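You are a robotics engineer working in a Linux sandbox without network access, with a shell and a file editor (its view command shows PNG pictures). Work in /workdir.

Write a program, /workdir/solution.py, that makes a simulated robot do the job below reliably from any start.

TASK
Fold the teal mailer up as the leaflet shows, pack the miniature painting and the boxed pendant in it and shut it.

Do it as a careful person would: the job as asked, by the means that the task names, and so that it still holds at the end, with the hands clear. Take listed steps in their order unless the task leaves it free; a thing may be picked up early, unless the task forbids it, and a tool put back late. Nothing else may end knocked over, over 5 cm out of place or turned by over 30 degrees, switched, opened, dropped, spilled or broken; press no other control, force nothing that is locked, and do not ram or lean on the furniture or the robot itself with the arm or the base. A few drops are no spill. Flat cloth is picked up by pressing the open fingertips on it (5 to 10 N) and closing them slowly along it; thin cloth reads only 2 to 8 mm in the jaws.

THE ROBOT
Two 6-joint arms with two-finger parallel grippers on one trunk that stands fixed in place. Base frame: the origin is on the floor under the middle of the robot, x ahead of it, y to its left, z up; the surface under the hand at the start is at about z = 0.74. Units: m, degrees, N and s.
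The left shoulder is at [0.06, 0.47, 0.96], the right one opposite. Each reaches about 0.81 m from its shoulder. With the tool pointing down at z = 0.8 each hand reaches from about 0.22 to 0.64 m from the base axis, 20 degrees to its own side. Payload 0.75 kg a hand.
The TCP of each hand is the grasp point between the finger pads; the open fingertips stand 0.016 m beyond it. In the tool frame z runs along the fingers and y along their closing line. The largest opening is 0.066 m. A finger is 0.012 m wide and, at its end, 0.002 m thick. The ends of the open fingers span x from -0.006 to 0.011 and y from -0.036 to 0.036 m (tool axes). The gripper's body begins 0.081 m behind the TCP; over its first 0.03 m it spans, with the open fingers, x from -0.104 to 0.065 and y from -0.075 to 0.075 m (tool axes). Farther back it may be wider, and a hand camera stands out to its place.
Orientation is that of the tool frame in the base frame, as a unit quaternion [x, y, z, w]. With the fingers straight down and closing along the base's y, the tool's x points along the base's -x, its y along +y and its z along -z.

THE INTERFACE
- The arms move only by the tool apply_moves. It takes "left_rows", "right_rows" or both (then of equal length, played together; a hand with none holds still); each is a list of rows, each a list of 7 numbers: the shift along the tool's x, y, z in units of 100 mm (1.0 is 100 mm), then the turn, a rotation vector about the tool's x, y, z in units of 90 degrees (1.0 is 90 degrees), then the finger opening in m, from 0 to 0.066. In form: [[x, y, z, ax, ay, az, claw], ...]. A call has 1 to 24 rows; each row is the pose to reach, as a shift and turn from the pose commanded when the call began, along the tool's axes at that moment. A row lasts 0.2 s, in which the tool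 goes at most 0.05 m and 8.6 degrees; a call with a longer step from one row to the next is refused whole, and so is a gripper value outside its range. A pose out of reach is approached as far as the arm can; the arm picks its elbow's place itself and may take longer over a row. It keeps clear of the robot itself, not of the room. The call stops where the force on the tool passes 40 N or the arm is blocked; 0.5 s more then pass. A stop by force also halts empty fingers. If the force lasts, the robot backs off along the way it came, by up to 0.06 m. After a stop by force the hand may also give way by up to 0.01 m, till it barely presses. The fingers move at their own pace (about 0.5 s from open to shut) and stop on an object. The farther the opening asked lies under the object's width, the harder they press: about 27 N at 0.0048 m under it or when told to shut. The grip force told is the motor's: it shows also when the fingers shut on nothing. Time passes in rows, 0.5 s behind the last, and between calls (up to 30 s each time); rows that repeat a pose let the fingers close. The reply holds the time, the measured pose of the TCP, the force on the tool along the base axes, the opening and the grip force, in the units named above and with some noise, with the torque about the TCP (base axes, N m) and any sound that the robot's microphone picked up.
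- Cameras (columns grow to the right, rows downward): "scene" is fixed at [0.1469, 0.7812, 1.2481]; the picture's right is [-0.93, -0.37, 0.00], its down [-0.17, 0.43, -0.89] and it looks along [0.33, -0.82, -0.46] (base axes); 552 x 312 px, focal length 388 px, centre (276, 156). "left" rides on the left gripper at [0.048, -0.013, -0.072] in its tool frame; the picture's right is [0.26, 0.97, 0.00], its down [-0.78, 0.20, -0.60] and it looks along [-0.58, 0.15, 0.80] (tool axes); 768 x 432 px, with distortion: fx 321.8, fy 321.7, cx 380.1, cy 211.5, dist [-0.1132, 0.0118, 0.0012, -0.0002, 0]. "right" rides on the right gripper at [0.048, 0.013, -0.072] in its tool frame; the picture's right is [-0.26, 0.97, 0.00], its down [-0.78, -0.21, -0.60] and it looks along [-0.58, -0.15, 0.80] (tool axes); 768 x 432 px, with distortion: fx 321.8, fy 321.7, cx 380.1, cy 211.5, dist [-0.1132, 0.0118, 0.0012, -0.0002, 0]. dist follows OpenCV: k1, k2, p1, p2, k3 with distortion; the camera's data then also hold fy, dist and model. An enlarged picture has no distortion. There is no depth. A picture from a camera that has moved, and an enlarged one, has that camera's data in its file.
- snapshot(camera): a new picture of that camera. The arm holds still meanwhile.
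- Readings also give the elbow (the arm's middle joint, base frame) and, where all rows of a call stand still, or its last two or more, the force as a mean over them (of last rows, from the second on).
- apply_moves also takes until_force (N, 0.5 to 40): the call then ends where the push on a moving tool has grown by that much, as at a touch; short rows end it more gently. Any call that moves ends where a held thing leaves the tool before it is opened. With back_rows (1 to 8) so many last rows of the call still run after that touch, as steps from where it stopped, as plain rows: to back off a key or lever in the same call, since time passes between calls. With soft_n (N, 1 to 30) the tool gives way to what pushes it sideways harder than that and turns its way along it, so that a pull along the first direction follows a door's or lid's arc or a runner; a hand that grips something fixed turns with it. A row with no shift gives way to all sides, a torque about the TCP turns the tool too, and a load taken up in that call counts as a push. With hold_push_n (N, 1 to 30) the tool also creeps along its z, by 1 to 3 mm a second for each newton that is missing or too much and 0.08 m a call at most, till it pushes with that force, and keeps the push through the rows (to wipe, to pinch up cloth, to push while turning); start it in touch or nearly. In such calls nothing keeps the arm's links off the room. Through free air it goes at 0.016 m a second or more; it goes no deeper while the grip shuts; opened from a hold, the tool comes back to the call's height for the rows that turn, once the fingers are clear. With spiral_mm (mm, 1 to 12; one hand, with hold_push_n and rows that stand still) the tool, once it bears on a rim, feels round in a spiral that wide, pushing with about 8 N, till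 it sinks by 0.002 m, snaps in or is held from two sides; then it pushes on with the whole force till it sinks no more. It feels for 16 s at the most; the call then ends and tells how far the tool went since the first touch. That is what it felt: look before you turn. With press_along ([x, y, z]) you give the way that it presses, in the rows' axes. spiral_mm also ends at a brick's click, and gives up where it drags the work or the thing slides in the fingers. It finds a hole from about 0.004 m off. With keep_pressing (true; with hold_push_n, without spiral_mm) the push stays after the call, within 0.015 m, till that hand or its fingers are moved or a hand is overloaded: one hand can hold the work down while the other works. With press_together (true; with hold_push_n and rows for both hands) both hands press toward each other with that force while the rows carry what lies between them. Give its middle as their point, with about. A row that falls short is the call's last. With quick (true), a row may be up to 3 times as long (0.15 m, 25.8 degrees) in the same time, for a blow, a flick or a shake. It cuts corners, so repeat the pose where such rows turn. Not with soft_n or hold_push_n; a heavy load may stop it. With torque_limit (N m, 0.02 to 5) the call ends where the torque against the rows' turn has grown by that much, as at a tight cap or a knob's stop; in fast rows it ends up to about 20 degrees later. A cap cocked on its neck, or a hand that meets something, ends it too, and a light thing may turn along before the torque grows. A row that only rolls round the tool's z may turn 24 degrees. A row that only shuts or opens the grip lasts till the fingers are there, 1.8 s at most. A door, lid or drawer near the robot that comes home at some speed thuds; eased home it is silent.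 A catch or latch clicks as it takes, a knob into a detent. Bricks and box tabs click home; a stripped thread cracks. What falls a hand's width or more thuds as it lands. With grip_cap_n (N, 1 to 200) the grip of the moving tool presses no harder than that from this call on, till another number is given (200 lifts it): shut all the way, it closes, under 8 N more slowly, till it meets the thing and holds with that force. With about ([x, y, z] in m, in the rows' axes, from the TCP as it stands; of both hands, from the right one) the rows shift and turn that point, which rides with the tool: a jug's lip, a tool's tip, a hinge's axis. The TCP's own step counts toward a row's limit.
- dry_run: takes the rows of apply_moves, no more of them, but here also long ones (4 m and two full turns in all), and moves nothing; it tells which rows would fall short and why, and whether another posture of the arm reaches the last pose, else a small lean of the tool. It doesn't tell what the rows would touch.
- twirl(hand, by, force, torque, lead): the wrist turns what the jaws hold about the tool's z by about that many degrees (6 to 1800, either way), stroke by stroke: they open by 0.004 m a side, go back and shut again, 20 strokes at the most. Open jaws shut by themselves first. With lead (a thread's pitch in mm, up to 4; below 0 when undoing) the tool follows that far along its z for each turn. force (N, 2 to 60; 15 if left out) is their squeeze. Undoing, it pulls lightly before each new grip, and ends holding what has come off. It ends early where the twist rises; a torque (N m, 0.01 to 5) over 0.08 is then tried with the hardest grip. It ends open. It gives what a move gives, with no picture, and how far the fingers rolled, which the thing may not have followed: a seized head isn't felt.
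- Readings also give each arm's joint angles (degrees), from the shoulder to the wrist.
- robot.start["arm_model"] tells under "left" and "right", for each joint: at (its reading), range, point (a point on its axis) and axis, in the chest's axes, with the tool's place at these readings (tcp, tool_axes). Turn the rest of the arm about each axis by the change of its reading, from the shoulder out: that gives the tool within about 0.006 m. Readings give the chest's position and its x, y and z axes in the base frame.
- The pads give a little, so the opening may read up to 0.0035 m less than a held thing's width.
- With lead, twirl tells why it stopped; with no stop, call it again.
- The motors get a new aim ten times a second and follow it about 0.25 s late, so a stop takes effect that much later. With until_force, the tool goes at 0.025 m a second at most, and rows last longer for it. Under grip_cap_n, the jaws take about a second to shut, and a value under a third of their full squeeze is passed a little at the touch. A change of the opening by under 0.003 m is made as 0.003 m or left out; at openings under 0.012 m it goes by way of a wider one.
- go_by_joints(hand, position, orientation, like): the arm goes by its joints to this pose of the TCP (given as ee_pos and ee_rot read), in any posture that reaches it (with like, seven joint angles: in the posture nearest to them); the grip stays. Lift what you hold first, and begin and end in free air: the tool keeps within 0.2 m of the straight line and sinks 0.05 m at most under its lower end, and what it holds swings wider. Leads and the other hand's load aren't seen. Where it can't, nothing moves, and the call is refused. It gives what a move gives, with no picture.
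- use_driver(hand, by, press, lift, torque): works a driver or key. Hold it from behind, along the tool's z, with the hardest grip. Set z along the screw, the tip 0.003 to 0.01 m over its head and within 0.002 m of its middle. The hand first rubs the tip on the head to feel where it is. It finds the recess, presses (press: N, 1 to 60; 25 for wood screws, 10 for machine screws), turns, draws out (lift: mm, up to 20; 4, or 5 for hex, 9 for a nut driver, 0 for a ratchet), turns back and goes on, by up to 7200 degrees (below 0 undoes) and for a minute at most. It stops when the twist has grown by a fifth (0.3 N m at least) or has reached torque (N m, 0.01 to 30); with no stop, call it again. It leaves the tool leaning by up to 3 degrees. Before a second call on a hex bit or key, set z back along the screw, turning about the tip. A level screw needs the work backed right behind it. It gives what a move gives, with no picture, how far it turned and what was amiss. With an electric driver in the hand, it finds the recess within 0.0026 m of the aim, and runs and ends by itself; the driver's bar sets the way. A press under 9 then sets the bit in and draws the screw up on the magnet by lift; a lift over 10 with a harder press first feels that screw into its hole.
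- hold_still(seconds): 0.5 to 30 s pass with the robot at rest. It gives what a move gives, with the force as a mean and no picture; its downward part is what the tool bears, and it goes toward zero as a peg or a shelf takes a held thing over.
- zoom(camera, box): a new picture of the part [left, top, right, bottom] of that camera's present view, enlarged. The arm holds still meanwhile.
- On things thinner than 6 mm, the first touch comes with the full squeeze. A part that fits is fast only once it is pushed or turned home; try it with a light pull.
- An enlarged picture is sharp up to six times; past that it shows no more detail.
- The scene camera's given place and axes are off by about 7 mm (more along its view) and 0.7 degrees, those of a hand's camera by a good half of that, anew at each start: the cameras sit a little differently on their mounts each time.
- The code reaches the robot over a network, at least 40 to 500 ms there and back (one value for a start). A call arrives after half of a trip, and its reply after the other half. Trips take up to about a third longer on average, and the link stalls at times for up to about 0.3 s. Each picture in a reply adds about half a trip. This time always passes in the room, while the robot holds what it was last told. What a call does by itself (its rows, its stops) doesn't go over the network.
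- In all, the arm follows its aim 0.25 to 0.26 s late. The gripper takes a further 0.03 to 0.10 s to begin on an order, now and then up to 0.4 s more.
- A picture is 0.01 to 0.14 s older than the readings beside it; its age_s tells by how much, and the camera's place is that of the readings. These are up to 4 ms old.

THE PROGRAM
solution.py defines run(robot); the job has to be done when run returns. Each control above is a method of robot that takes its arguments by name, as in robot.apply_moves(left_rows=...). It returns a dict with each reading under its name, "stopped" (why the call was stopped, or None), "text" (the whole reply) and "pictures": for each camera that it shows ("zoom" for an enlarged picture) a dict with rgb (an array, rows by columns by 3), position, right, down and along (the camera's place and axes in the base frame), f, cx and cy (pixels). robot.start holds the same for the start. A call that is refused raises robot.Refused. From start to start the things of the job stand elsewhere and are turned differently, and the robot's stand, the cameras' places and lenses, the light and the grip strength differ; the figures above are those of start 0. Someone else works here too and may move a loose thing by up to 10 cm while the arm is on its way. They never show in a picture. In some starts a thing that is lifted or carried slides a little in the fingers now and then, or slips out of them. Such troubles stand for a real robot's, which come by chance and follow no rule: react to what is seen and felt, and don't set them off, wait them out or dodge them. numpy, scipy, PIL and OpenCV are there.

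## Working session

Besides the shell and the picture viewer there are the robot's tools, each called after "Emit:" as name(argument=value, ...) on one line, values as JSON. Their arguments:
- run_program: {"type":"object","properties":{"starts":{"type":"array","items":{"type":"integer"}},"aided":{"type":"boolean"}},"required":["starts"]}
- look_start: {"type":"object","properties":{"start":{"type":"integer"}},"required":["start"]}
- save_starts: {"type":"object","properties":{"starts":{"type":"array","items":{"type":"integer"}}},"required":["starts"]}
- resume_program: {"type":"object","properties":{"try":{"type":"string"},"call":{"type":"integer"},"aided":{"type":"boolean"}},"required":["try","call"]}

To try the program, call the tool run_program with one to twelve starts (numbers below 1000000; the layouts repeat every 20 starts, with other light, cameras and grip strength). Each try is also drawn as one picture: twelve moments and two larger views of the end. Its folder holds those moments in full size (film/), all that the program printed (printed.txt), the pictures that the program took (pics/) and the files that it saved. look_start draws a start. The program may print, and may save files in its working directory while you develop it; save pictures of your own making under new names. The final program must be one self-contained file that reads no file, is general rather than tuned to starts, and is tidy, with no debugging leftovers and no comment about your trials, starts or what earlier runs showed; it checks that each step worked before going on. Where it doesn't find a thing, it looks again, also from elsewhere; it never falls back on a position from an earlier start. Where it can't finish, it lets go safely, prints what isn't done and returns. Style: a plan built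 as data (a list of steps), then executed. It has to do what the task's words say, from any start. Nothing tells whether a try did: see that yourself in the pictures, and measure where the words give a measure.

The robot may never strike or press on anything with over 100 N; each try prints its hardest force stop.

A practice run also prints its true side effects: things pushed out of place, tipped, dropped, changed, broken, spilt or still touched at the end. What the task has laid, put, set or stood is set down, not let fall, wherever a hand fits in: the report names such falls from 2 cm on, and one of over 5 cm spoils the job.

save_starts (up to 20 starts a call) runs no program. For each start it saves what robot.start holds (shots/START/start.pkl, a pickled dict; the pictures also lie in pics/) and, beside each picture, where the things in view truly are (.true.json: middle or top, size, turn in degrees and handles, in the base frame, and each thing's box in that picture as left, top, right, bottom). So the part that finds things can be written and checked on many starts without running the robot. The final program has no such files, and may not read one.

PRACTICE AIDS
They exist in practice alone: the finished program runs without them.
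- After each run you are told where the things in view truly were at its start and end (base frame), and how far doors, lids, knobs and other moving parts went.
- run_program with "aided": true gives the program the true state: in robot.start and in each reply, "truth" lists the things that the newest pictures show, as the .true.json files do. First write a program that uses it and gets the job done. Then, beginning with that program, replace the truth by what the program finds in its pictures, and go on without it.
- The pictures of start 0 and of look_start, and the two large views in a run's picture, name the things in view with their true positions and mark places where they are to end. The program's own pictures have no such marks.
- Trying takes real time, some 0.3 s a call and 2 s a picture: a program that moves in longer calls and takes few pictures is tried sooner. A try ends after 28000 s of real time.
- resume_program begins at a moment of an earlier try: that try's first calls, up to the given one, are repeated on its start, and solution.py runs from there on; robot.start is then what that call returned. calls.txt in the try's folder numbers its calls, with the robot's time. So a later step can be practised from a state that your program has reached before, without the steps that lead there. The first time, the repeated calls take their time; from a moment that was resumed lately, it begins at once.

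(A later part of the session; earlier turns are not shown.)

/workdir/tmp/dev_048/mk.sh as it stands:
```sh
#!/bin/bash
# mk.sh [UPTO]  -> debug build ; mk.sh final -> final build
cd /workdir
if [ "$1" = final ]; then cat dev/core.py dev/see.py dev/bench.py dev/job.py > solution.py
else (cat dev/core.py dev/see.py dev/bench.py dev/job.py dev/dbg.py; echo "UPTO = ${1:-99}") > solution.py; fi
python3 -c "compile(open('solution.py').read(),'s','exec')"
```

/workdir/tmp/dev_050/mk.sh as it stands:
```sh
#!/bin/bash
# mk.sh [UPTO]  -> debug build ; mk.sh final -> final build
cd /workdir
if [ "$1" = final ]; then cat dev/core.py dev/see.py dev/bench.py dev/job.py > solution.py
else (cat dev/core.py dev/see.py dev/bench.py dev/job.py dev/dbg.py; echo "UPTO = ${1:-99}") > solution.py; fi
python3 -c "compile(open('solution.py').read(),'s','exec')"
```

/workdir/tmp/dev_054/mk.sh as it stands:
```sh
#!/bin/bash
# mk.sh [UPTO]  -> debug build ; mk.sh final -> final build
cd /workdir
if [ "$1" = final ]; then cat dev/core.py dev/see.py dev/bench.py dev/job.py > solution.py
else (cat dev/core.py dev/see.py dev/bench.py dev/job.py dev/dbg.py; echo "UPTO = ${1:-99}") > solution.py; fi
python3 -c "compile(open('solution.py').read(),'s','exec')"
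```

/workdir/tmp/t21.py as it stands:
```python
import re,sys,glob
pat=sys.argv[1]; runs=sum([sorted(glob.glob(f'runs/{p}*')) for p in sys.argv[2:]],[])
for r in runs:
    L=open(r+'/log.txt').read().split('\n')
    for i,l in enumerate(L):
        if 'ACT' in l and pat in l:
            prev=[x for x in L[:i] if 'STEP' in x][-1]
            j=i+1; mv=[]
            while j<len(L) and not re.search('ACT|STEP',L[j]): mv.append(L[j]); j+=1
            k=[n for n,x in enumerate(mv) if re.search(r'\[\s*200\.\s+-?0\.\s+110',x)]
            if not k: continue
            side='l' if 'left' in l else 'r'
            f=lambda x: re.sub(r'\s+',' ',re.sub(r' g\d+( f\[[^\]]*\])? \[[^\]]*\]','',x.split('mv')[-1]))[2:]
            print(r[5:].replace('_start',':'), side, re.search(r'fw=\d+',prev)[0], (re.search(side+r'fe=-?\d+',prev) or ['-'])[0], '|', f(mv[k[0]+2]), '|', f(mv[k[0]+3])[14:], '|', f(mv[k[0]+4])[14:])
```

```bash
cd /workdir && python3 tmp/t21.py 'front ear' 064 | cut -c1-200; awk '/ACT fold the right front ear/{c++} /STEP 14/{c=0} c>=1' runs/064_start22/log.txt | cut -c1-150 | head -40
```

```text
064:107 r fw=85 rfe=-8 |  [118. -74. 15.] e[0.6 1.4 1.8]  | .] e[-0.1 -0.8 -1. ] fw=87 rfe=76 | .] e[-2. -5.4 -1.5] fw=78 rfe=160
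064:107 l fw=78 lfe=-7 |  [118. -76. 12.] e[1. 0.9 0.6]  | .] e[-1.7 -0. 0.1] fw=88 lfe=74 | .] e[-2. -4.4 -0.2] fw=76 lfe=160
064:116 r fw=84 - |  [118. -74. 14.] e[-0.1 0.6 -0.1]  | .] e[-0.6 -0.9 1.5] fw=86 rfe=75 | .] e[-1.8 -4. -0.3] fw=76 rfe=157
064:116 l fw=76 - |  [118. -76. 11.] e[ 0.7 -1.3 2.4]  | .] e[-0.5 -0. -0.7] fw=86 lfe=71 | .] e[-1.8 -2.1 -1.7] fw=76 lfe=157
064:145 r fw=85 rfe=-11 |  [118. -74. 15.] e[-2. 1.7 1.7]  | .] e[-0.2 -0.9 -0.8] rfe=75 | .] e[-2.7 -4.4 -1. ] fw=79 rfe=158
064:145 l fw=79 lfe=-10 |  [118. -75. 12.] e[ 1.5 -0.9 -0.7]  | .] e[0.6 0.6 1.6] fw=88 lfe=75 | .] e[-0.1 -2.4 0. ] fw=78 lfe=155
064:22 r fw=85 rfe=-10 |  [118. -74. 15.] e[-0.3 0.3 1.6]  | .] e[-0.5 -0. 0.5] fw=87 rfe=75 | .] e[-0.9 -3.2 -1. ] fw=78 rfe=157
064:22 r fw=85 rfe=-10 |  [118. -75. 12.] e[-0.2 0.2 1. ]  | .] e[-2. -0.1 1.9]  | .] e[-1.5 -2.5 -0.6] rfe=158
064:22 r fw=85 rfe=-10 |  [118. -75. 12.] e[-0.7 1.5 -0. ]  | .] e[-1.3 0.3 3.5]  | .] e[-1.1 -4.1 -0.1] rfe=160
064:22 r fw=85 rfe=-10 |  [118. -76. 12.] e[-1.2 1. 1.7]  | .] e[-1.1 -0.1 0.6]  | .] e[-1.4 -4.7 -0.1] rfe=161
064:22 l fw=77 lfe=-9 |  [118. -76. 11.] e[0.4 0.8 0.6]  | .] e[-0.7 -1.3 -0.6] fw=87 lfe=75 | .] e[-1.9 -4.7 -1.6] fw=77 lfe=159
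064:24 r fw=85 rfe=-8 |  [118. -74. 15.] e[-0.7 -1.9 2.1]  | .] e[-0.4 1.1 -1.1] rfe=74 | .] e[-1.1 -3.2 -2.2] fw=78 rfe=156
064:24 l fw=78 lfe=-8 |  [118. -76. 12.] e[-0.2 0.1 1.3]  | .] e[-0.4 0.2 0.2] fw=88 lfe=73 | .] e[-1.1 -3.9 -1.1] fw=76 lfe=159
064:30 r fw=85 rfe=-9 |  [118. -74. 15.] e[1.1 0.5 1.2]  | .] e[-2.7 -0.7 1.3] rfe=77 | .] e[-3.9 -3.3 0.5] fw=78 rfe=158
064:30 r fw=85 rfe=-9 |  [118. -76. 12.] e[ 0.9 0.5 -0.1]  | .] e[-3. -0.4 2.5]  | .] e[-3. -3.2 0.3] rfe=160
064:30 l fw=78 lfe=-9 |  [118. -76. 12.] e[-2.2 0.7 2. ]  | .] e[ 0.8 -1. -0.3] fw=87 lfe=71 | .] e[-0.7 -4.6 -0.8] fw=77 lfe=160
064:33 r fw=84 rfe=-5 |  [118. -74. 14.] e[ 0.1 -0. 1.6]  | .] e[-0.2 -0.9 0.3] fw=86 rfe=75 | .] e[-1. -4.3 -1.9] fw=77 rfe=157
064:33 l fw=77 lfe=-5 |  [118. -76. 11.] e[-0.6 -0.9 1.3]  | .] e[0.5 0.7 0.1] fw=88 lfe=71 | .] e[-2. -3.4 -0.3] fw=76 lfe=159
064:37 r fw=86 rfe=-10 |  [118. -74. 15.] e[-1.8 -1.4 0.5]  | .] e[-0.5 -0.3 0. ] rfe=77 | .] e[ 0.1 -2.8 -1.3] fw=78 rfe=158
064:37 l fw=78 lfe=-10 |  [118. -75. 12.] e[-0.7 3. 1.4] lfe=-6 | .] e[-1. -2.5 -0.4] fw=87 lfe=74 | .] e[-0.9 -5.1 -1.4] fw=78 lfe=160
064:40 r fw=85 rfe=-7 |  [118. -74. 14.] e[-1.1 -0.5 2.2]  | .] e[ 0.3 -0.5 -0.3] fw=87 rfe=77 | .] e[-1.4 -3.8 -1.3] fw=78 rfe=157
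064:40 l fw=78 lfe=-7 |  [118. -76. 12.] e[-1.1 1. 2.6]  | .] e[ 0.1 -1. -0.5] fw=88 lfe=71 | .] e[-2.3 -5. -1.5] fw=76 lfe=161
064:41 r fw=84 rfe=-5 |  [118. -74. 14.] e[-0.2 1.7 2.9]  | .] e[-0.4 -0.8 -0.1] fw=86 rfe=75 | .] e[-1.1 -4.7 -1.6] fw=77 rfe=158
064:41 l fw=77 lfe=-5 |  [118. -76. 11.] e[0.3 0.2 1. ]  | .] e[-0.5 -0.9 -0.8] fw=87 lfe=71 | .] e[-0.5 -3.5 -0.8] fw=76 lfe=158
064:46 r fw=85 rfe=-8 |  [118. -74. 15.] e[-1.1 1.1 1.6]  | .] e[ 0.2 -1. 0.2] rfe=74 | .] e[-0. -4.2 -0.7] fw=78 rfe=157
064:46 l fw=78 lfe=-8 |  [118. -75. 12.] e[ 0.2 -1.6 1.1]  | .] e[ 1.3 0.5 -1.1] fw=86 lfe=72 | .] e[-0.1 -2.6 -1.2] fw=78 lfe=156
064:49 r fw=85 rfe=-8 |  [118. -74. 15.] e[-0.8 1.1 1.9]  | .] e[ 0.2 -0.1 0.6] rfe=73 | .] e[-0.7 -2.7 -1.9] fw=78 rfe=155
064:49 l fw=78 lfe=-8 |  [118. -76. 12.] e[-0.1 0.5 1. ]  | .] e[-0.4 -0. 0.2] fw=87 lfe=73 | .] e[-0.2 -3.6 -0.3] fw=76 lfe=157
064:49 l fw=78 lfe=-8 |  [118. -77. 6.] e[ 1.4 0.1 -0.9]  | .] e[-1.9 -0.8 2.1]  | .] e[-1.8 -4.8 0.2] lfe=164
 370   839 ACT fold the right front ear in
 371   845   mv  r [200.  -0. 110.] e[-0.1  0.1 -0.6] g0 [363 1 -90] 
 372   848   mv  r [163. -81.  50.] e[ 0.3 -0.8 -1.1] g0 [363 1 -90] 
 373   849   mv  r [118. -74.  15.] e[-0.3  0.3  1.6] g0 [363 1 -90] 
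 374   852   mv  r [ 99. -18.  20.] e[-0.5 -0.   0.5] g0 f[-2.  1.  0.] [363 1 -90] fw=87 rfe=75
 375   856   mv  r [ 54. -31.  18.] e[-0.9 -3.2 -1. ] g0 f[-1. -2. -0.] [363 1 -90] fw=78 rfe=157
 377   866   mv  r [150. -10.  70.] e[ 0.3  0.2 -1. ] g0 [363 1 -90] rfe=93
 378   871   mv  r [260. -43. 170.] e[ 0.7 -1.1 -3.4] g64 [363 1 -90] 
 380   871 LOOK True ['234/252', '243/250'] [362.3   0.1 -90. ] fw=79 rfe=-1 off [-0.7 -0.9  0. ] rfe -1/93!! rbe 97/91
 380   871 ACT fold the right front ear in
 381   877   mv  r [200.   0. 110.] e[0.2 1.4 1.3] g0 [363 1 -90] 
 382   880   mv  r [163. -82.  47.] e[ 1.4 -0.  -0.1] g0 [363 1 -90] 
 383   881   mv  r [118. -75.  12.] e[-0.2  0.2  1. ] g0 [363 1 -90] 
 384   884   mv  r [ 99. -20.  23.] e[-2.  -0.1  1.9] g0 f[-2.  1.  0.] [363 1 -90] 
 385   888   mv  r [ 54. -33.  20.] e[-1.5 -2.5 -0.6] g0 f[-1. -2. -0.] [363 1 -90] rfe=158
 387   898   mv  r [150. -10.  70.] e[ 0.   0.8 -1.1] g0 [363 1 -90] rfe=95
 388   903   mv  r [260. -43. 170.] e[ 0.4 -0.9 -0.8] g66 [363 1 -90] 
 390   903 LOOK True ['235/250', '241/248'] [362.5   0.2 -90. ] fw=78 rfe=-1 off [-0.5 -0.8  0. ] rfe -1/95!! rbe 95/91
 390   903 ACT fold the right front ear in
 391   909   mv  r [200.  -0. 110.] e[-0.3  2.2  0.6] g0 [363 1 -90] 
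 392   912   mv  r [163. -82.  47.] e[ 1.4 -0.1 -0.9] g0 [363 1 -90] 
 393   913   mv  r [118. -75.  12.] e[-0.7  1.5 -0. ] g0 [363 1 -90] 
 394   916   mv  r [ 99. -21.  23.] e[-1.3  0.3  3.5] g0 f[-2.  1.  0.] [363 1 -90] 
 395   920   mv  r [ 54. -33.  21.] e[-1.1 -4.1 -0.1] g0 f[-1. -2. -0.] [363 1 -90] rfe=160
 397   930   mv  r [150. -10.  70.] e[ 1.  -1.1 -1.6] g0 [363 1 -90] rfe=96
 398   936   mv  r [260. -43. 170.] e[ 1.3 -2.4 -1.4] g66 [363 1 -90] 
 400   936 LOOK True ['231/249', '244/251'] [362.4   0.1 -90. ] fw=78 rfe=-1 off [-0.6 -0.9 -0. ] rfe -1/96!! rbe 95/91
 400   936 ACT fold the right front ear in
 401   941   mv  r [200.  -0. 110.] e[-0.3  1.4  1.2] g0 [363 1 -90] 
 402   944   mv  r [163. -83.  47.] e[-0.1  0.1 -1. ] g0 [363 0 -90] 
 403   945   mv  r [118. -76.  12.] e[-1.2  1.   1.7] g0 [363 0 -90] 
 404   948   mv  r [ 99. -21.  23.] e[-1.1 -0.1  0.6] g0 f[-2.  1.  0.] [363 0 -90] 
 405   952   mv  r [ 54. -33.  21.] e[-1.4 -4.7 -0.1] g0 f[-1. -2. -0.] [363 0 -90] rfe=161
 407   962   mv  r [150. -10.  70.] e[ 0.5 -1.4 -2.2] g0 [363 0 -90] rfe=97
 408   967   mv  r [260. -42. 170.] e[ 1.  -0.7 -1.2] g66 [363 0 -90] 
 410   967 LOOK True ['239/245', '261/266'] [362.1   0.2 -89.9] fw=77 rfe=94 off [-0.9  0.2  0.1] rfe 94/97 rbe 95/91
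```

```bash
cd /workdir && awk '/STEP 32/{c++} c>=1' runs/064_start145/log.txt | cut -c1-170 | head -75
```

```text
 614  1326 STEP 32 bend the tuck flap True x1 [367 0 -93] bw=90 fw=90 lbe=89 lfe=89 liw=89 llw=96 low=90 lwt=90 rbe=89 rfe=89 riw=88 rlw=96 row=90 rwt=91 tf=49
 614  1326 ACT shut the lid
 615  1332   mv  r [132.  16. 240.] e[-1.8  1.2  0.9] g66 [367 0 -93] 
 616  1333   mv  r [ 12.  16. 240.] e[ 1.2 -2.4 -2.7] g66 [367 0 -93] 
 617  1335   mv  r [  2.  16. 198.] e[ 1.9  4.9 -0.1] g66 [367 0 -93] 
 618  1336   mv  r [  2.   7. 182.] e[0.7 0.8 2.1] g66 f[ 0. -1. -1.] [367 0 -93] l=4 tf=57
 619  1338   mv  r [  2.   0. 166.] e[ 0.4 -1.1  0.4] g62 f[-1. -0. -5.] [367 0 -93] l=7 tf=78
 620  1339   mv  r [  2.  -3. 151.] e[-3.2 -5.3  1.1] g50 f[-2. -1. -6.] [367 2 -93] l=10 tf=94
 621  1341   mv  r [  2.  -5. 139.] e[-3.1 -2.8  1.1] g45 f[-2.  1. -7.] [367 2 -93] tf=108
 622  1342   mv  r [  2. -15. 131.] e[-0.7  2.3  0.2] g45 f[-0.  2. -7.] [367 2 -93] tf=114
 623  1344   mv  r [  2. -24. 120.] e[2.1 5.  2.3] g46 f[ 1.  1. -6.] [367 1 -92] l=18 tf=117
 624  1345   mv  r [  2. -32. 106.] e[2.6 5.1 2.2] g46 f[ 1.  1. -7.] [367 1 -92] l=28 tf=119
 625  1347 NOTE ['stopped in row 2 (right hand): the held thing left the tool; the commanded pose is now the measured one']
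 626  1348   mv  r [  2. -36.  94.] e[4.4 2.9 0.3] g44 f[-1.  2. -8.] [364 0 -92] l=38 tf=123
 627  1350 NOTE ['stopped in row 3 (right hand): the held thing left the tool; the commanded pose is now the measured one']
 628  1352   mv  r [  2. -38.  86.] e[ 4.2 10.6  5.2] g44 f[-4.  4. -7.] [353 1 -93] l=24 tf=126
 629  1355 NOTE ['stopped in row 1 (right hand): the held thing left the tool; the commanded pose is now the measured one']
 630  1356   mv  r [  2. -39.  80.] e[ 4.7  4.7 -4.4] g42 f[-4.  3. -7.] m[-35.   9.  10.] b[38. 10. 11.] [330 2 -93] l=19 tf=111
 631  1358   mv  r [  2. -41.  74.] e[2.4 4.4 0.3] g41 f[-4.  2. -4.] [329 4 -93] 
 632  1359   mv  r [  2. -41.  70.] e[1.4 6.3 4.1] g41 f[-4.  2. -4.] [329 5 -94] 
 633  1361   mv  r [  2. -46.  68.] e[ 1.4 11.5  5.9] g41 f[ 0.  3. -2.] [329 5 -94] 
 634  1362   mv  r [ 2. -9. 74.] e[2.2 2.4 2. ] g66 f[-0. -1. -4.] [316 8 -94] l=17 tf=81
 635  1364   mv  r [  2. -10.  67.] e[0.6 5.2 8.8] g66 f[-2.  0. -7.] [316 9 -94 TILT 1] 
 636  1366   mv  r [  2. -11.  62.] e[-0.4 14.  13.9] g66 f[ -4.   2. -10.] m[-35.  11.   8.] b[38. 11.  9.] [317 10 -94 TILT 8] l=24
 636  1366 TROUBLE shut the lid: the right hand is held up
 637  1367   mv  r [  1. -30.  74.] e[ 0.  -0.1  8.4] g66 m[-35.   9.  10.] [318 10 -94] l=13 tf=78
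 638  1368   mv  r [  1. -30.  74.] e[ 0.1 -0.1  8.7] g66 [318 10 -94] 
 639  1371   mv  r [ 21. -33. 141.] e[ 4.6 -3.2 -2.8] g66 b[39. 10. 11.] [317 10 -93] tf=61
 640  1375   mv  r [203. -43. 170.] e[ 0.5 -1.4 -0.3] g66 [316 8 -92] 
 641  1376   mv  [316 8 -92] 
 642  1378   mv  [316 8 -92] 
 644  1390   mv  [316 8 -92] 
 647  1390 LOOK True ['376/411', '124/126', '143/160'] [319.8   6.2 -91.9] l=11 tf=61 off [ 3.8 -1.8  0.1]
 647  1390 ACT shut the lid
 649  1406   mv  l [170.  70. 100.] e[ 0.9 -0.6  2.6] g0 [316 8 -92] 
 650  1408   mv  l [100.  85.  55.] e[-0.4  0.7  2.7] g0 [316 8 -92] 
 652  1408 LOOK True ['320/332', '94/108'] [320.3   6.4 -92.2]  off [ 4.3 -1.6 -0.2]
 653  1411   mv  l [ 8. 70. 45.] e[-1.9 -3.2  1.4] g0 [316 8 -92] 
 654  1412   mv  l [ 8. 56. 45.] e[ 3.   2.4 -0.3] g0 [316 8 -92] 
 655  1414   mv  l [ 8. 56. 45.] e[2.9 2.2 0. ] g0 [316 8 -92] 
 657  1414 LOOK True ['293/303', '137/148'] [320.5   6.7 -92.2]  off [ 4.5 -1.3 -0.2]
 658  1419   mv  r [132. -14. 222.] e[-1.  -1.1  0.5] g66 [316 8 -92] 
 659  1421   mv  r [ 12. -14. 222.] e[ 2.9 -1.6 -4. ] g66 [316 8 -92] 
 660  1422   mv  r [  2. -14. 180.] e[-0.   2.2  1.2] g66 [316 8 -92] 
 661  1424   mv  r [  2. -21. 153.] e[ 0.7 -0.9 -3.6] g63 f[ 0.  0. -4.] [316 8 -92] l=18 tf=84
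 662  1426   mv  r [  2. -21. 137.] e[ 0.3 -3.6 -2.7] g52 f[ 0. -1. -3.] [316 8 -92] l=22 tf=98
 663  1427   mv  r [  2. -20. 126.] e[-0.5  0.9 -1.1] g46 f[-0.  1. -1.] [318 8 -93] tf=112
 664  1428   mv  r [  2. -25. 120.] e[0.3 2.  1.6] g46 f[ 1.  0. -0.] [318 8 -93] 
 665  1430   mv  r [  2. -33. 106.] e[0.3 5.  4.2] g46 f[ 1.  1. -1.] [318 8 -93] l=30 tf=115
 666  1432   mv  r [  2. -37.  94.] e[1.1 5.3 2.9] g45 f[ 1.  1. -3.] [318 8 -93] l=37 tf=120
 667  1434   mv  r [  2. -38.  86.] e[ 1.5  5.1 -0.8] g42 f[-0.  1. -4.] [317 8 -93] l=46 tf=126
 668  1435   mv  r [  2. -40.  80.] e[1.4 5.8 1.6] g42 f[ 1.  0. -2.] [317 8 -93] l=50
 669  1437 NOTE ['stopped in row 1 (right hand): the held thing left the tool; the commanded pose is now the measured one']
 670  1438   mv  r [  2. -41.  74.] e[ 3.  -0.6 -3.4] g40 f[ 1. -1. -3.] [315 6 -93] l=62 tf=122
 671  1440 NOTE ['stopped in row 2 (right hand): the held thing left the tool; the commanded pose is now the measured one']
 672  1441   mv  r [  2. -42.  70.] e[2.1 1.6 1.3] g38 f[-0.  0. -1.] [314 7 -93] tf=125
 673  1443 NOTE ['stopped in row 3 (right hand): the held thing left the tool; the commanded pose is now the measured one']
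 674  1445   mv  r [  2. -46.  68.] e[2.  6.4 2.7] g36 f[ 0.  3. -2.] b[41. 10. 11.] [314 7 -93] tf=128
 675  1446   mv  r [ 2. -9. 74.] e[ 2.2  2.5 -0.3] g66 f[-0. -1. -4.] [308 6 -93] l=76 tf=101
 676  1448   mv  r [  2. -10.  67.] e[1.7 0.1 0.5] g66 f[-1. -0. -5.] [306 7 -93] l=84 tf=95
 677  1449   mv  r [  2. -11.  62.] e[ 1.6  0.2 -0.4] g66 f[-3.  1. -8.] [306 7 -93] l=91 tf=88
 678  1451   mv  r [  2. -11.  61.] e[1.3 0.5 0.5] g66 f[ -0.   0. -10.] [306 7 -93] 
 680  1463   mv  r [  2. -11. 141.] e[1.7 0.9 2.2] g66 [306 7 -93] 
 681  1467   mv  r [207.   7. 170.] e[ 0.7 -2.  -0. ] g66 [306 7 -93] 
 682  1470   mv  l [170.  70. 100.] e[2.1 0.6 2.8] g0 [306 7 -93] 
 684  1480   mv  l [193.  -8. 170.] e[ 0.2 -1.3 -0.6] g64 [306 7 -93] 
 687  1480 LOOK True ['143/145', '160/165', '133/198'] [309.4   6.  -92.9] l=87 tf=88 off [ 3.4 -1.   0.1] l 87/92
 687  1480 STEP 33 shut the lid True x2 [306 7 -93] bw=91 fw=89 lbe=90 lfe=89 liw=90 llw=96 low=90 lwt=90 l=92 rbe=90 rfe=89 riw=89 rlw=96 row=90 rwt=90 tf=88
```

```bash
cd /workdir && ls dev tmp | head -150 && wc -l dev/*.py && cat dev/mk.sh
```

```text
dev:
aid.py
bench.py
c1.py
core.py
core_046.py
dbg.py
e1.py
e10.py
e11.py
e12.py
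e13.py
e14.py
e15.py
e16.py
e17.py
e18.py
e19.py
e2.py
e20.py
e21.py
e22.py
e23.py
e24.py
e3.py
e4.py
e5.py
e6.py
e7.py
e8.py
e9.py
geo.py
h6.py
job.py
lib0.py
lib1.py
lib2.py
loc.py
mk.sh
off.py
s1.py
s1b.py
s2.py
s3.py
s4.py
s4_ok046.py
see.py
sim.py
st.sh
vis.py
vt.py

tmp:
A.txt
a.png
a.txt
b.png
b.txt
cal.pkl
design.py
dev_048
dev_050
dev_052
dev_054
dev_063
dev_064
e53.py
e70.py
e71.py
ed.py
fits.pkl
fits2.pkl
g1.py
g2.py
g3.py
g4.py
g5.py
g6.py
g7.py
id_left.pkl
k1.py
k2.py
k3.py
l2.py
lag.py
lag2.py
lag3.py
latch.txt
lay.py
lg.py
loc
m.png
m_scene0.png
m_scene1.png
mont.py
mont2.py
ori.py
p1.py
p2.py
p3.py
p4.py
paint.pkl
pnp.pkl
probe.py
r1.py
r2.py
r3.py
s.png
sl.py
st.py
st2.py
st3.py
t.py
t1.py
t10.py
t11.py
t12.py
t13.py
t14.py
t15.py
t16.py
t17.py
t18.py
t19.py
t2.py
t20.py
t21.py
t22.py
t23.py
t24.py
t3.py
t30.py
t31.py
t32.py
t33.py
t34.py
t35.py
t36.py
t37.py
t38.py
t4.py
t40.py
t41.py
t42.py
t43.py
t5.py
t6.py
t7.py
t8.py
t9.py
    54 dev/aid.py
   298 dev/bench.py
    16 dev/c1.py
   255 dev/core.py
   230 dev/core_046.py
   129 dev/dbg.py
    21 dev/e1.py
    18 dev/e10.py
    20 dev/e11.py
     7 dev/e12.py
    25 dev/e13.py
    21 dev/e14.py
    28 dev/e15.py
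    25 dev/e16.py
    22 dev/e17.py
    19 dev/e18.py
    17 dev/e19.py
    24 dev/e2.py
    12 dev/e20.py
    21 dev/e21.py
    31 dev/e22.py
    36 dev/e23.py
    35 dev/e24.py
    23 dev/e3.py
    19 dev/e4.py
    21 dev/e5.py
    19 dev/e6.py
    20 dev/e7.py
    26 dev/e8.py
    28 dev/e9.py
    50 dev/geo.py
    45 dev/h6.py
   852 dev/job.py
    31 dev/lib0.py
    81 dev/lib1.py
   109 dev/lib2.py
     7 dev/loc.py
    28 dev/off.py
    77 dev/s1.py
    87 dev/s1b.py
   108 dev/s2.py
   178 dev/s3.py
   275 dev/s4.py
   275 dev/s4_ok046.py
   313 dev/see.py
   166 dev/sim.py
    67 dev/vis.py
    16 dev/vt.py
  4285 total
#!/bin/bash
# mk.sh [UPTO]  -> debug build ; mk.sh final -> final build ; mk.sh exp FILE -> debug build with an experiment
cd /workdir
if [ "$1" = final ]; then cat dev/core.py dev/see.py dev/bench.py dev/job.py > solution.py
elif [ "$1" = exp ]; then (cat dev/core.py dev/see.py dev/bench.py dev/job.py dev/dbg.py; echo "UPTO = 99"; cat $2) > solution.py
else (cat dev/core.py dev/see.py dev/bench.py dev/job.py dev/dbg.py; echo "UPTO = ${1:-99}") > solution.py; fi
python3 -c "compile(open('solution.py').read(),'s','exec')"
```

```bash
cd /workdir && cat dev/job.py | sed -n 1,420p
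```

```text
X, Y, Z = np.eye(3)
FRONT_HINGE, BACK_HINGE = ((0, -51.4, 1.5), -X), ((0, 51.6, 1.5), X)
SIDE_HINGE, INNER_HINGE = ((88.3, 0, 1.5), -Y), ((149, 0, 1.5), -Y)
DRAG_SPOTS = [(118, 0), (118, 35), (118, -35), (103, 76), (103, -76), (55, 150)]
# Where the wrists (of the hand that lifts the lid, and of the other) and the lowest parts of the hands get to
# while the front and back wall are raised.
LEAD_WRISTS = [(154, 187, 216), (89, 118, 178), (170, -70, 290)]
OTHER_WRISTS = [(-13, -13, 215), (-32, -60, 250), (-100, -15, 240)]
LOW_PARTS = [(-7, -160), (-62, -160)]
STAND = 0.186
LID_ANGLES = [(lid, flap) for lid, flap in product(range(-5, 95, 3), range(24, 113, 8)) if lid < 66 or 165 < lid + flap < 184]
SIDE_ANGLES = [(outer, *rolled) for outer in range(0, 91, 10)
               for rolled in ((8, 8), (20, 30), (45, 45), (30, 80), (60, 60), (70, 80), (89, 89))]


def swung(hinge, point, deg):
    origin, axis = hinge
    return origin + turn(axis, deg) @ (np.array(point, float) - origin)


def posed(points, poses):
    """These points (mm, mailer frame) at each pose (x, y, yaw) of the mailer."""
    c, s = np.cos(poses[..., 2:]), np.sin(poses[..., 2:])
    x, y, z = np.divide([(*p, 0)[:3] for p in points], 1000).T
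    return np.stack([poses[..., :1] + c * x - s * y, poses[..., 1:2] + s * x + c * y, TABLE + z + 0 * c], -1)


def up(deg):
    """Along a flap that is tipped this far from upright toward the front."""
    return np.array([0, -sin(deg), cos(deg)])


def squared(R, item):
    """By how many degrees these tool axes have to turn to close across the item."""
    turned = np.degrees(item.state[2] - np.arctan2(R[1, 1], R[0, 1]))
    return (turned + item.symmetry / 2) % item.symmetry - item.symmetry / 2


def side_hinges(hand):
    return [f'{hand.name} {part}' for part in ('outer wall', 'wall top', 'inner wall')]


class Job(Bench):
    """The steps of the job, and the tests that tell whether each is done."""

    def __init__(self, robot):
        super().__init__(robot)
        self.outline = np.unique(self.mailer.rims[::6, 1:3] * 1000, axis=0)
        self.surveyed, self.lid_sank, self.lead = False, False, 1
        self.places, self.slots, self.clicks_before = {}, {}, {}
        self.dragged = set()    # walls that other folds may have pulled outward
        self.vantages = cycle([SIDE_LOOKOUT, *LOOKOUTS])

    # Getting ready

    def survey(self):
        hands = list(self.hands.values())
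        for trim in (self.scene_trim, *(hand.trim for hand in hands)):
            trim[:] = 0
        for hand in hands:
            hand.restart(hand.command)
        self.overview = View(self.take(self.robot.snapshot(camera='scene'))['pictures']['scene'], self.scene_trim)
        first = [self.overview, *map(self.hand_view, hands)]
        if not self.find_blank(first):
            self.withdraw(*hands, lookout=next(self.vantages), target=np.array([0.38, 0, TABLE]))
            raise Trouble('the flat mailer cannot be found')
        shift = np.clip(0.6 * (self.mailer.centre - [0.35, 0, TABLE]), [0, -0.05, 0], [0.04, 0.05, 0])
        views = []
        for tip, camera, toward, by in SURVEY_POSES:
            self.fly(*[(hand, beside(hand, *tip) + shift, leaning(hand.side * camera + 180, hand.side * toward, by), OPEN)
                       for hand in hands])
            views += map(self.hand_view, hands)
        views.append(self.scene_view(self.mailer, 0.04))
        if not self.calibrate(views):
            raise Trouble('the pictures of the mailer do not agree')
        for hand in hands:
            hand.restart(hand.command)
        for view in first:
            view.settle(0)
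        self.withdraw(*hands)
        for item in self.items.values():
            if not self.read_item(item, first + views[:2], 0.096, ALL_OVER):
                self.find(item)
        self.map_table(first + views)
        self.choose_places()
        self.surveyed = True

    def choose_places(self):
        """Where the mailer is to lie while its walls are raised and afterwards, clear of all else and within reach."""
        home = np.array([max(0.36, self.edge + 0.06), 0, -np.pi / 2])
        poses = home + np.mgrid[-0.05:0.021:0.005, -0.1:0.101:0.01, -0.5:0.51:0.05].reshape(3, -1).T
        scores = {}
        for lead in (1, -1):
            reach = [np.linalg.norm(posed(np.multiply(wrists, [lead, 1, 1]), poses) - shoulder(side), axis=2).max(1)
                     for side, wrists in ((lead, LEAD_WRISTS), (-lead, OTHER_WRISTS))]
            p, R = forward(-lead, self.hands[-lead].joints(np.array([0.27, 0, TABLE + 0.02]), leaning(90 * lead, 0, 0)))
            misread = (p - 0.095 * R[:, 2])[0] - 0.27
            margins = [0.585 - np.maximum(*reach), self.room_at(posed(self.outline, poses)).min(1) - 0.008,
                       posed(np.multiply(LOW_PARTS, [lead, 1]), poses)[..., 0].min(1) + misread - STAND - 0.003,
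                       poses[:, 0] - self.edge - 0.05]
            scores[lead] = np.min(margins, 0).clip(None, 0.006) - 0.02 * np.linalg.norm((poses - home) * [1, 1, 0.2], axis=1)
        self.lead = max(scores, key=lambda lead: scores[lead].max())
        self.places = {'flat': poses[scores[self.lead].argmax()], 'home': home}
        for item, slot in zip(sorted(self.items.values(), key=lambda item: item.state[1]), (35, -35)):
            self.slots[item] = slot

    def route(self, place):
        """Poses on the mailer's way there, bowed toward the robot as far as other things call for."""
        start, t = self.mailer.state[:3], np.linspace(0, 1, 23)[:, None]
        way = self.places[place] - start
        routes = np.array([start + way * t - np.sin(np.pi * t) * [bow, 0, 0]
                           for bow in np.arange(0, min(0.061, 0.001 + 0.5 * np.linalg.norm(way * [1, 1, 0.2])), 0.01)])
        room = self.room_at(posed(self.outline, routes)).min(2)[:, 1:-1].clip(0, 0.024)
        return routes[(room.sum(1) * (place == 'flat')).round(3).argmax()]

    def clearance(self, points, item):
        """How far the item, at these places, keeps from where the mailer and the fingers still have to go."""
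        walls_up = self.mailer['back wall'] > 45
        poses = self.route('home') if walls_up else np.r_[self.route('flat'), [self.places['home']]]
        swept = posed([p for p in self.outline if p[1] < 110 or not walls_up], poses).reshape(-1, 3)
        fingers = posed([(x, y) for x in (-262, -230, 230, 262) for y in (-30, 0)], self.places['home'])
        return np.linalg.norm(points[:, None, :2] - np.r_[swept, fingers][:, :2], axis=2).min(1) - item.radius

    def is_handy(self, item):
        x, y = item.state[:2]
        return 0.35 < x < 0.48 and 0.22 < abs(y) < 0.5 and abs(squared(leaning(0, 0, 0), item)) < 25

    def lies_ready(self, name):
        item = self.items[name]
        self.look()
        self.find(item)
        return self.is_handy(item) and self.clearance(item.centre[None], item)[0] > 0.006

    def parking_place(self, hand, item):
        spots = np.mgrid[0.36:0.46:0.01, 0.26:0.48:0.01, TABLE:1].reshape(3, -1).T * [1, -hand.side, 1]
        margins = [self.clearance(spots, item) - 0.012, self.room_at(spots) - item.radius, spots[:, 0] - self.edge - 0.055,
                   *(np.linalg.norm(spots - other.centre, axis=1) - 0.11 for other in self.items.values() if other is not item)]
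        return spots[(np.min(margins, 0).clip(None, 0.008) - 0.02 * np.linalg.norm(spots - [0.38, 0, TABLE], axis=1)).argmax()]

    def move_aside(self, name):
        item = self.items[name]
        hand = self.hands[-1 if item.state[1] > 0 else 1]
        place = self.parking_place(hand, item)
        R = leaning(180, 0, np.interp(item.state[0], [0.24, 0.31, 0.48, 0.56], [25, 0, 0, -25]))
        self.pick(hand, item, R)
        self.go(hand, (hand.aim() + 0.012 * Z,), speed=0.006)
        self.fly((hand, place + 0.018 * Z, R))
        self.set_down(hand, place)
        self.go(hand, (place + 0.08 * Z,), speed=0.02)
        self.withdraw(hand)

    def pick(self, hand, item, R):
        """Grip the item with the tool leant as in R, and turned as little from R as will do."""
        def grip():
            return yawed(squared(R, item)) @ R

        hand.finger = 0
        clear_of_lid = hand.box.along(0, -0.035, 0) * (item.floor > TABLE)
        self.fly((hand, item.centre + 0.11 * Z + clear_of_lid, grip(), OPEN))
        for height, leeway in ((0.045, 0.035), (0.03, 0.008)):
            before = item.centre
            if not self.read_item(item, [self.hand_view(hand), self.scene_view(item, 0.1)], 0.12):
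                raise Trouble(f'the {item.name} is not under the hand')
            if np.linalg.norm(item.centre - before) > leeway:
                raise Trouble(f'the {item.name} has been moved')
            self.fly((hand, item.centre + height * Z, grip()))
        self.go(hand, (item.centre + 0.006 * Z,), speed=0.008)
        hand.squeeze = 0.02
        self.go(hand, (None, None, item.width), rest=3)
        if not -0.007 < hand.opening - item.width < 0.003:
            raise Trouble(f'the {item.name} is not in the fingers')
        hand.load, item.floor = item, TABLE

    def set_down(self, hand, place):
        self.go(hand, (place + 0.005 * Z,), speed=0.004, rest=1)
        item, hand.load, hand.squeeze = hand.load, None, 0.0
        item.state[:3] = *place[:2], np.arctan2(*hand.goal[1][1::-1, 1])
        self.go(hand, *[(None, None, item.width + more) for more in (-0.003, -0.003, 0.0005, 0.0005, 0.004)], rest=1)

    def lies_at(self, place, leeway=0.008):
        self.look()
        off = self.mailer.state[:3] - self.places[place]
        return max(np.hypot(*off[:2]), 0.145 * abs(off[2])) < leeway

    def drag(self, place):
        """Slide the mailer along under a fingertip of each hand."""
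        self.release()
        route, walls_up = self.route(place), self.mailer['front wall'] > 3
        if max(self.mailer['left outer wall'], self.mailer['right outer wall']) > 15:
            return self.tow(route)
        route = route[abs(route[:, 2] - route[0, 2]) < 0.62]
        spots = [(side * x, y) for x, y in DRAG_SPOTS[:1 if walls_up else None] for side in HAND_OF]
        tracks = posed(spots, route).transpose(1, 0, 2) + 0.003 * Z
        margin = {side: np.minimum(tracks[..., 0] - 0.27,
                                   0.57 - np.linalg.norm(tracks + [0, -0.09 * side, 0.2] - shoulder(side), axis=2)).min(1)
                  for side in HAND_OF}
        apart = (tracks[:, None, :, 1] - tracks[None, :, :, 1]).min(2)
        score = np.minimum(np.minimum.outer(margin[-1], margin[1]), apart - 0.14).clip(None, 0.01) + 0.01 * apart
        paths = {}
        for hand, k in zip(self.hands.values(), np.unravel_index(score.argmax(), score.shape)):
            way = unit(np.gradient(tracks[k], axis=0))
            paths[hand] = [(p, yawed(np.degrees(pose[2]) + 90 if walls_up else 0) @ leaning(180, -90 * hand.side, 25), 0.0,
                            5.3 * d - 12 * Z) for p, d, pose in zip(tracks[k], way, route)]
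            hand.finger = 0
        for height in (0.06, 0.012):
            self.fly(*[(hand, stops[0][0] + height * Z, *stops[0][1:3]) for hand, stops in paths.items()])
        if self.has_shifted():
            raise Trouble('the mailer has been moved')
        self.play({hand: hand.path([stops[0][:1], (None, None, None, -12 * Z)], 0.005, rest=1) for hand, stops in paths.items()})
        self.play({hand: hand.path(stops[:1], 1) for hand, stops in paths.items()})
        self.play(paths)
        self.mailer.state[:3] = route[-1]
        for _ in range(2):
            self.play({hand: hand.path([(None, None, None, hand.push + np.clip(0.7 * hand.missing_push(), -4, 4) * [1, 1, 0])])
                       for hand in paths})
        self.play({hand: hand.path([(None, None, None, -12 * Z), (None,), (hand.aim() + 0.07 * Z,)]) for hand in paths})
        self.withdraw(*paths)

    def tow(self, route):
        """Pinch the front wall and draw the mailer along by it."""
        hand, slope = self.hands[-1 if self.mailer.point('base', 0, -51)[1] > 0 else 1], self.mailer['front wall']
        box, hand.finger = hand.box, 0

        def stop(height, gap=0.003):
            return box.at(swung(FRONT_HINGE, (25, -51.4 - 42 - height, 1.5), slope)), box.tool(270, 90 - slope, 10, -1), gap

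        self.fly((hand, box.at(130, -60, 130), *stop(0, 0.03)[1:]))
        self.fly((hand, *stop(45, 0.03)))
        if self.has_shifted():
            raise Trouble('the mailer has been moved')
        self.go(hand, stop(0, 0.03), speed=0.012)
        hand.squeeze = 0.004
        self.go(hand, stop(0), rest=3)
        stops = []
        for pose in route[::2]:
            self.mailer.state[:3] = pose
            stops.append(stop(7))
        self.go(hand, *stops, stop(2), speed=0.008, rest=1)
        hand.squeeze = 0.0
        self.go(hand, stop(2, 0.03), rest=1)
        self.go(hand, stop(45, 0.03), (box.at(130, -60, 130),), speed=0.02)
        self.withdraw(hand)

    def has_shifted(self):
        before = self.mailer.state[:3].copy()
        self.look()
        return np.linalg.norm((self.mailer.state[:3] - before) * [1, 1, 0.12]) > 0.007

    # Holding and pushing

    def worker(self, side, hold):
        """The hand on this side, once the other one pins the mailer."""
        hand, (lean, gap, push, way) = self.hands[-side], HOLDS[hold]

        def is_within(mm):
            self.look()
            return np.linalg.norm(hand.box.local(hand.tip())[:2] - way[3][:2]) < mm

        if (self.holder, self.holding) != (hand, hold) or not is_within(12 if push else 4):
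            self.release()
            self.look()
            box, hand.finger = hand.box, 0
            self.fly((hand, box.at(way[0]), box.lean(*lean), gap))
            self.fly((hand, box.at(way[1])))
            if self.has_shifted():
                self.fly((hand, box.at(way[1]), box.lean(*lean)))
            self.fly((hand, box.at(way[2])))
            self.go(hand, (box.at(way[3]),), speed=0.005)
            self.go(hand, (None, None, None, -push * Z), rest=1)
            self.holder, self.holding = hand, hold
        if not is_within(12):
            raise Trouble('the holding finger is not on its spot')
        return self.hands[side]

    def braced(self, hand, *stops, speed):
        """Go through the stops while the holding hand leans against the push."""
        paths, holder = {hand: hand.path(stops, speed)}, self.holder
        if holder:
            paths[holder] = [(holder.aim(), holder.goal[1], holder.gap, np.r_[-0.7 * push[:2], holder.push[2]])
                             for *_, push in paths[hand]]
        self.play(paths)

    def track(self, hand, stops, speed, most):
        """Go through the stops, adding what force was missing at the one before."""
        extra = np.zeros(3)
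        for p, R, gap, push in stops:
            self.braced(hand, (p, R, gap, push + extra), speed=speed)
            extra = np.clip(extra + 0.65 * hand.missing_push(), -most, most)
            if np.linalg.norm(hand.tip() - hand.aim()) > 0.016:
                raise Trouble(f'the {hand.name} hand is held up')

    def catch(self, hand, edge, outward, R, push):
        """Set an open finger down beside a flap's edge and press it against the edge."""
        box, out, edge = hand.box, 7 * heading(outward), np.array([*edge, 0.0])
        hand.lead_with(R, box.along(out))
        self.fly((hand, box.at(edge + out + 40 * Z), R, OPEN))
        self.fly((hand, box.at(edge + out + 6 * Z)))
        self.go(hand, (box.at(edge + out - Z), None, None, -3 * Z), speed=0.003)
        edge[2] = min(box.local(hand.tip())[2] - 0.8, 2)
        self.braced(hand, (box.at(edge), None, None, box.along(push) * min(1, 5 / np.linalg.norm(push)) - 3 * Z),
                    (None, None, None, box.along(push) - 4 * Z), speed=0.03)

    def is_bent(self, name, least):
        self.look()
        return self.mailer[name] >= least

    def is_lifted(self, name, x, y, least):
        self.look()
        return self.mailer.point(name, x, y)[2] >= TABLE + least / 1000

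    # The front and back wall

    def crease_front_wall(self):
        hand = self.worker(-self.lead, 'front')
        box, edge, way = hand.box, (32, -110.3, -1), heading(100)
        self.fly((hand, box.at(120, -80, 110), box.tool(270, 4, 0, -1), OPEN))
        self.doubt(['front wall'], 7, range(0, 31, 3))
        self.catch(hand, edge[:2], 270, box.tool(270, 4, 0, -1), 13 * way)
        for angle, force in ((8, 13), (16, 13), (22, 12.7), (28, 11.8)):
            self.braced(hand, (box.at(swung(FRONT_HINGE, edge, angle)), None, None, box.along(way) * force), speed=0.004)
        self.braced(hand, (box.at(swung(FRONT_HINGE, edge, 20)),), (box.at(32, -120, 12),), speed=0.005)
        self.go(hand, (box.at(32, -120, 50),))
        self.withdraw(hand)

    def fold_front_wall(self):
        hand = self.worker(-self.lead, 'front')
        box, start = hand.box, min(self.mailer['front wall'], 55)
        overlap = min(swung(FRONT_HINGE, (32, -110.3, 0), start)[2] - 3, 7)

        def stop(angle):
            point = (swung(FRONT_HINGE, (32, -110.3, 0), angle) - overlap * Z if angle < 90 else
                     swung(FRONT_HINGE, (32, overlap - 108.4, 0), angle))
            force = 2 if angle == start else np.interp(angle, [45, 60, 90, 150], [6, 5, 4.5, 2])
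            return (box.at(point), box.tool(270, np.interp(angle, [60, 90], [4, 0]), np.interp(angle, [45, 100], [0, 20]), -1),
                    np.interp(angle, [80, 110], [OPEN, 0.03]), box.along(force * Y))

        p, R, *_ = stop(start)
        hand.lead_with(R, box.along(-Y))
        self.fly((hand, box.at(120, -80, 110), R, OPEN))
        self.fly((hand, p + box.along(0, -0.009, 0.04)))
        self.fly((hand, p + box.along(0, -0.009, 0.006)))
        self.go(hand, (p + box.along(0, -0.008, 0),), speed=0.005)
        self.doubt(['front wall'], 83, range(0, 106, 3))
        self.loose |= {'left front ear', 'right front ear'}
        for angle in np.arange(start, 58, 10):
            self.braced(hand, stop(angle), speed=0.005)
        self.track(hand, map(stop, (*range(65, 140, 10), 141, 144)), 0.006, 10)
        self.dwell(9)
        self.braced(hand, *[stop(angle)[:3] for angle in (130, 110, 90, 75)], speed=0.01)
        self.go(hand, (hand.aim() + box.along(0, -0.01, 0.05),))
        self.withdraw(hand)

    def behind_lid(self, box, angle, force=0, overlap=15):
        """The stop at which a finger behind the lid wing's edge holds back wall and lid at this angle."""
        point = (swung(BACK_HINGE, (97, 196.8, 0), angle) - overlap * Z if angle < 90 else
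                 swung(BACK_HINGE, (97, 196.8 - overlap, 0), angle))
        R = box.tool(np.interp(angle, [10, 70], [70, 90]), np.interp(angle, [0, 25, 50, 90, 100, 135], [6, 10, 10, 0, 0, 12]),
                     np.interp(angle, [20, 90], [-12, -25]), 1)
        return (box.at(point), R, np.interp(angle, [105, 130], [OPEN, 0.03]),
                box.along(heading(np.interp(angle, [20, 70], [248, 262]))) * force)

    def reach_behind_lid(self, hand, angle):
        box = hand.box
        p, R, *_ = self.behind_lid(box, angle)
        hand.lead_with(R, box.along(Y))
        self.fly((hand, box.at(200, 60, 130), R, OPEN))
        self.fly((hand, p + box.along(0.05, 0, 0.02)))
        self.fly((hand, p))

    def crease_back_wall(self):
        hand = self.worker(self.lead, 'middle')
        box, edge, way = hand.box, (95, 197.5, -1), heading(248)

        def stop(angle, force):
            sag = min(2.8, 2.1 * (angle / 22) ** 2)     # the lid bows at its hinge
            return box.at(swung(BACK_HINGE, edge, angle) - sag * Y), None, None, box.along(way) * force

        self.fly((hand, box.at(170, 120, 110), box.tool(70, 6, -12, 1), OPEN))
        self.doubt(['back wall'], 3, range(0, 25, 3))
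        self.loose.add('lid')
        self.catch(hand, edge[:2], 70, box.tool(70, 6, -12, 1), 8 * way)
        for angle, force in ((8, 8), (16, 7), (22, 5.7), (28, 4.8)):
            self.braced(hand, stop(angle, force), speed=0.006)
        for angle, force in ((32, 4.3), (16, 3)):
            self.dwell(2)
            self.braced(hand, stop(angle, force), speed=0.006)
        self.braced(hand, (box.at(100, 208, 28),), speed=0.008)
        self.go(hand, (box.at(130, 205, 70),))
        self.withdraw(hand)

    def lift_back_wall(self):
        hand = self.worker(self.lead, 'middle')
        box, overlap = hand.box, np.clip(1000 * (self.mailer.point('lid', 0, 196.8)[2] - TABLE), 2, 15)
        self.fly((hand, box.at(170, 120, 110), box.tool(70, 6, -12, 1), OPEN))
        self.doubt(['back wall'], 30, range(0, 61, 3))
        self.catch(hand, (97, 196.8), 70, box.tool(70, 6, -12, 1), 4 * heading(248))
        for angle in range(15, 80, 10):
            self.braced(hand, self.behind_lid(box, angle, np.interp(angle, [30, 45, 75], [5, 3, 1.5]),
                                              np.interp(angle, [45, 65], [overlap, 15])), speed=0.008)
        self.braced(hand, *[self.behind_lid(box, angle) for angle in (60, 45, 30)], speed=0.015)
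        self.go(hand, (hand.aim() + box.along(0.06, 0, 0.03),))
        self.withdraw(hand)

    def fold_back_wall(self):
        hand = self.worker(self.lead, 'wall')
        box, start = hand.box, min(self.mailer['back wall'], 70)
        self.reach_behind_lid(hand, start - 6)
        self.doubt(['back wall'], 81, range(0, 106, 3))
        self.loose |= {'left back ear', 'right back ear'}
        for angle in (*np.arange(start + 12, 132, 14), 138, 144, 150):
            self.braced(hand, self.behind_lid(box, angle, np.interp(angle, [45, 60, 120, 145], [1, 1.3, 1, 0.5])), speed=0.012)
        self.dwell(12)
        self.braced(hand, *[self.behind_lid(box, angle) for angle in (130, 115, 100, 88, 78)], speed=0.015)
        self.go(hand, (hand.aim() + box.along(0.06, 0, 0.03),))
        self.withdraw(hand)

    def is_upright(self, wall):
        return self.is_bent(wall, 79.5) and wall not in self.dragged
```

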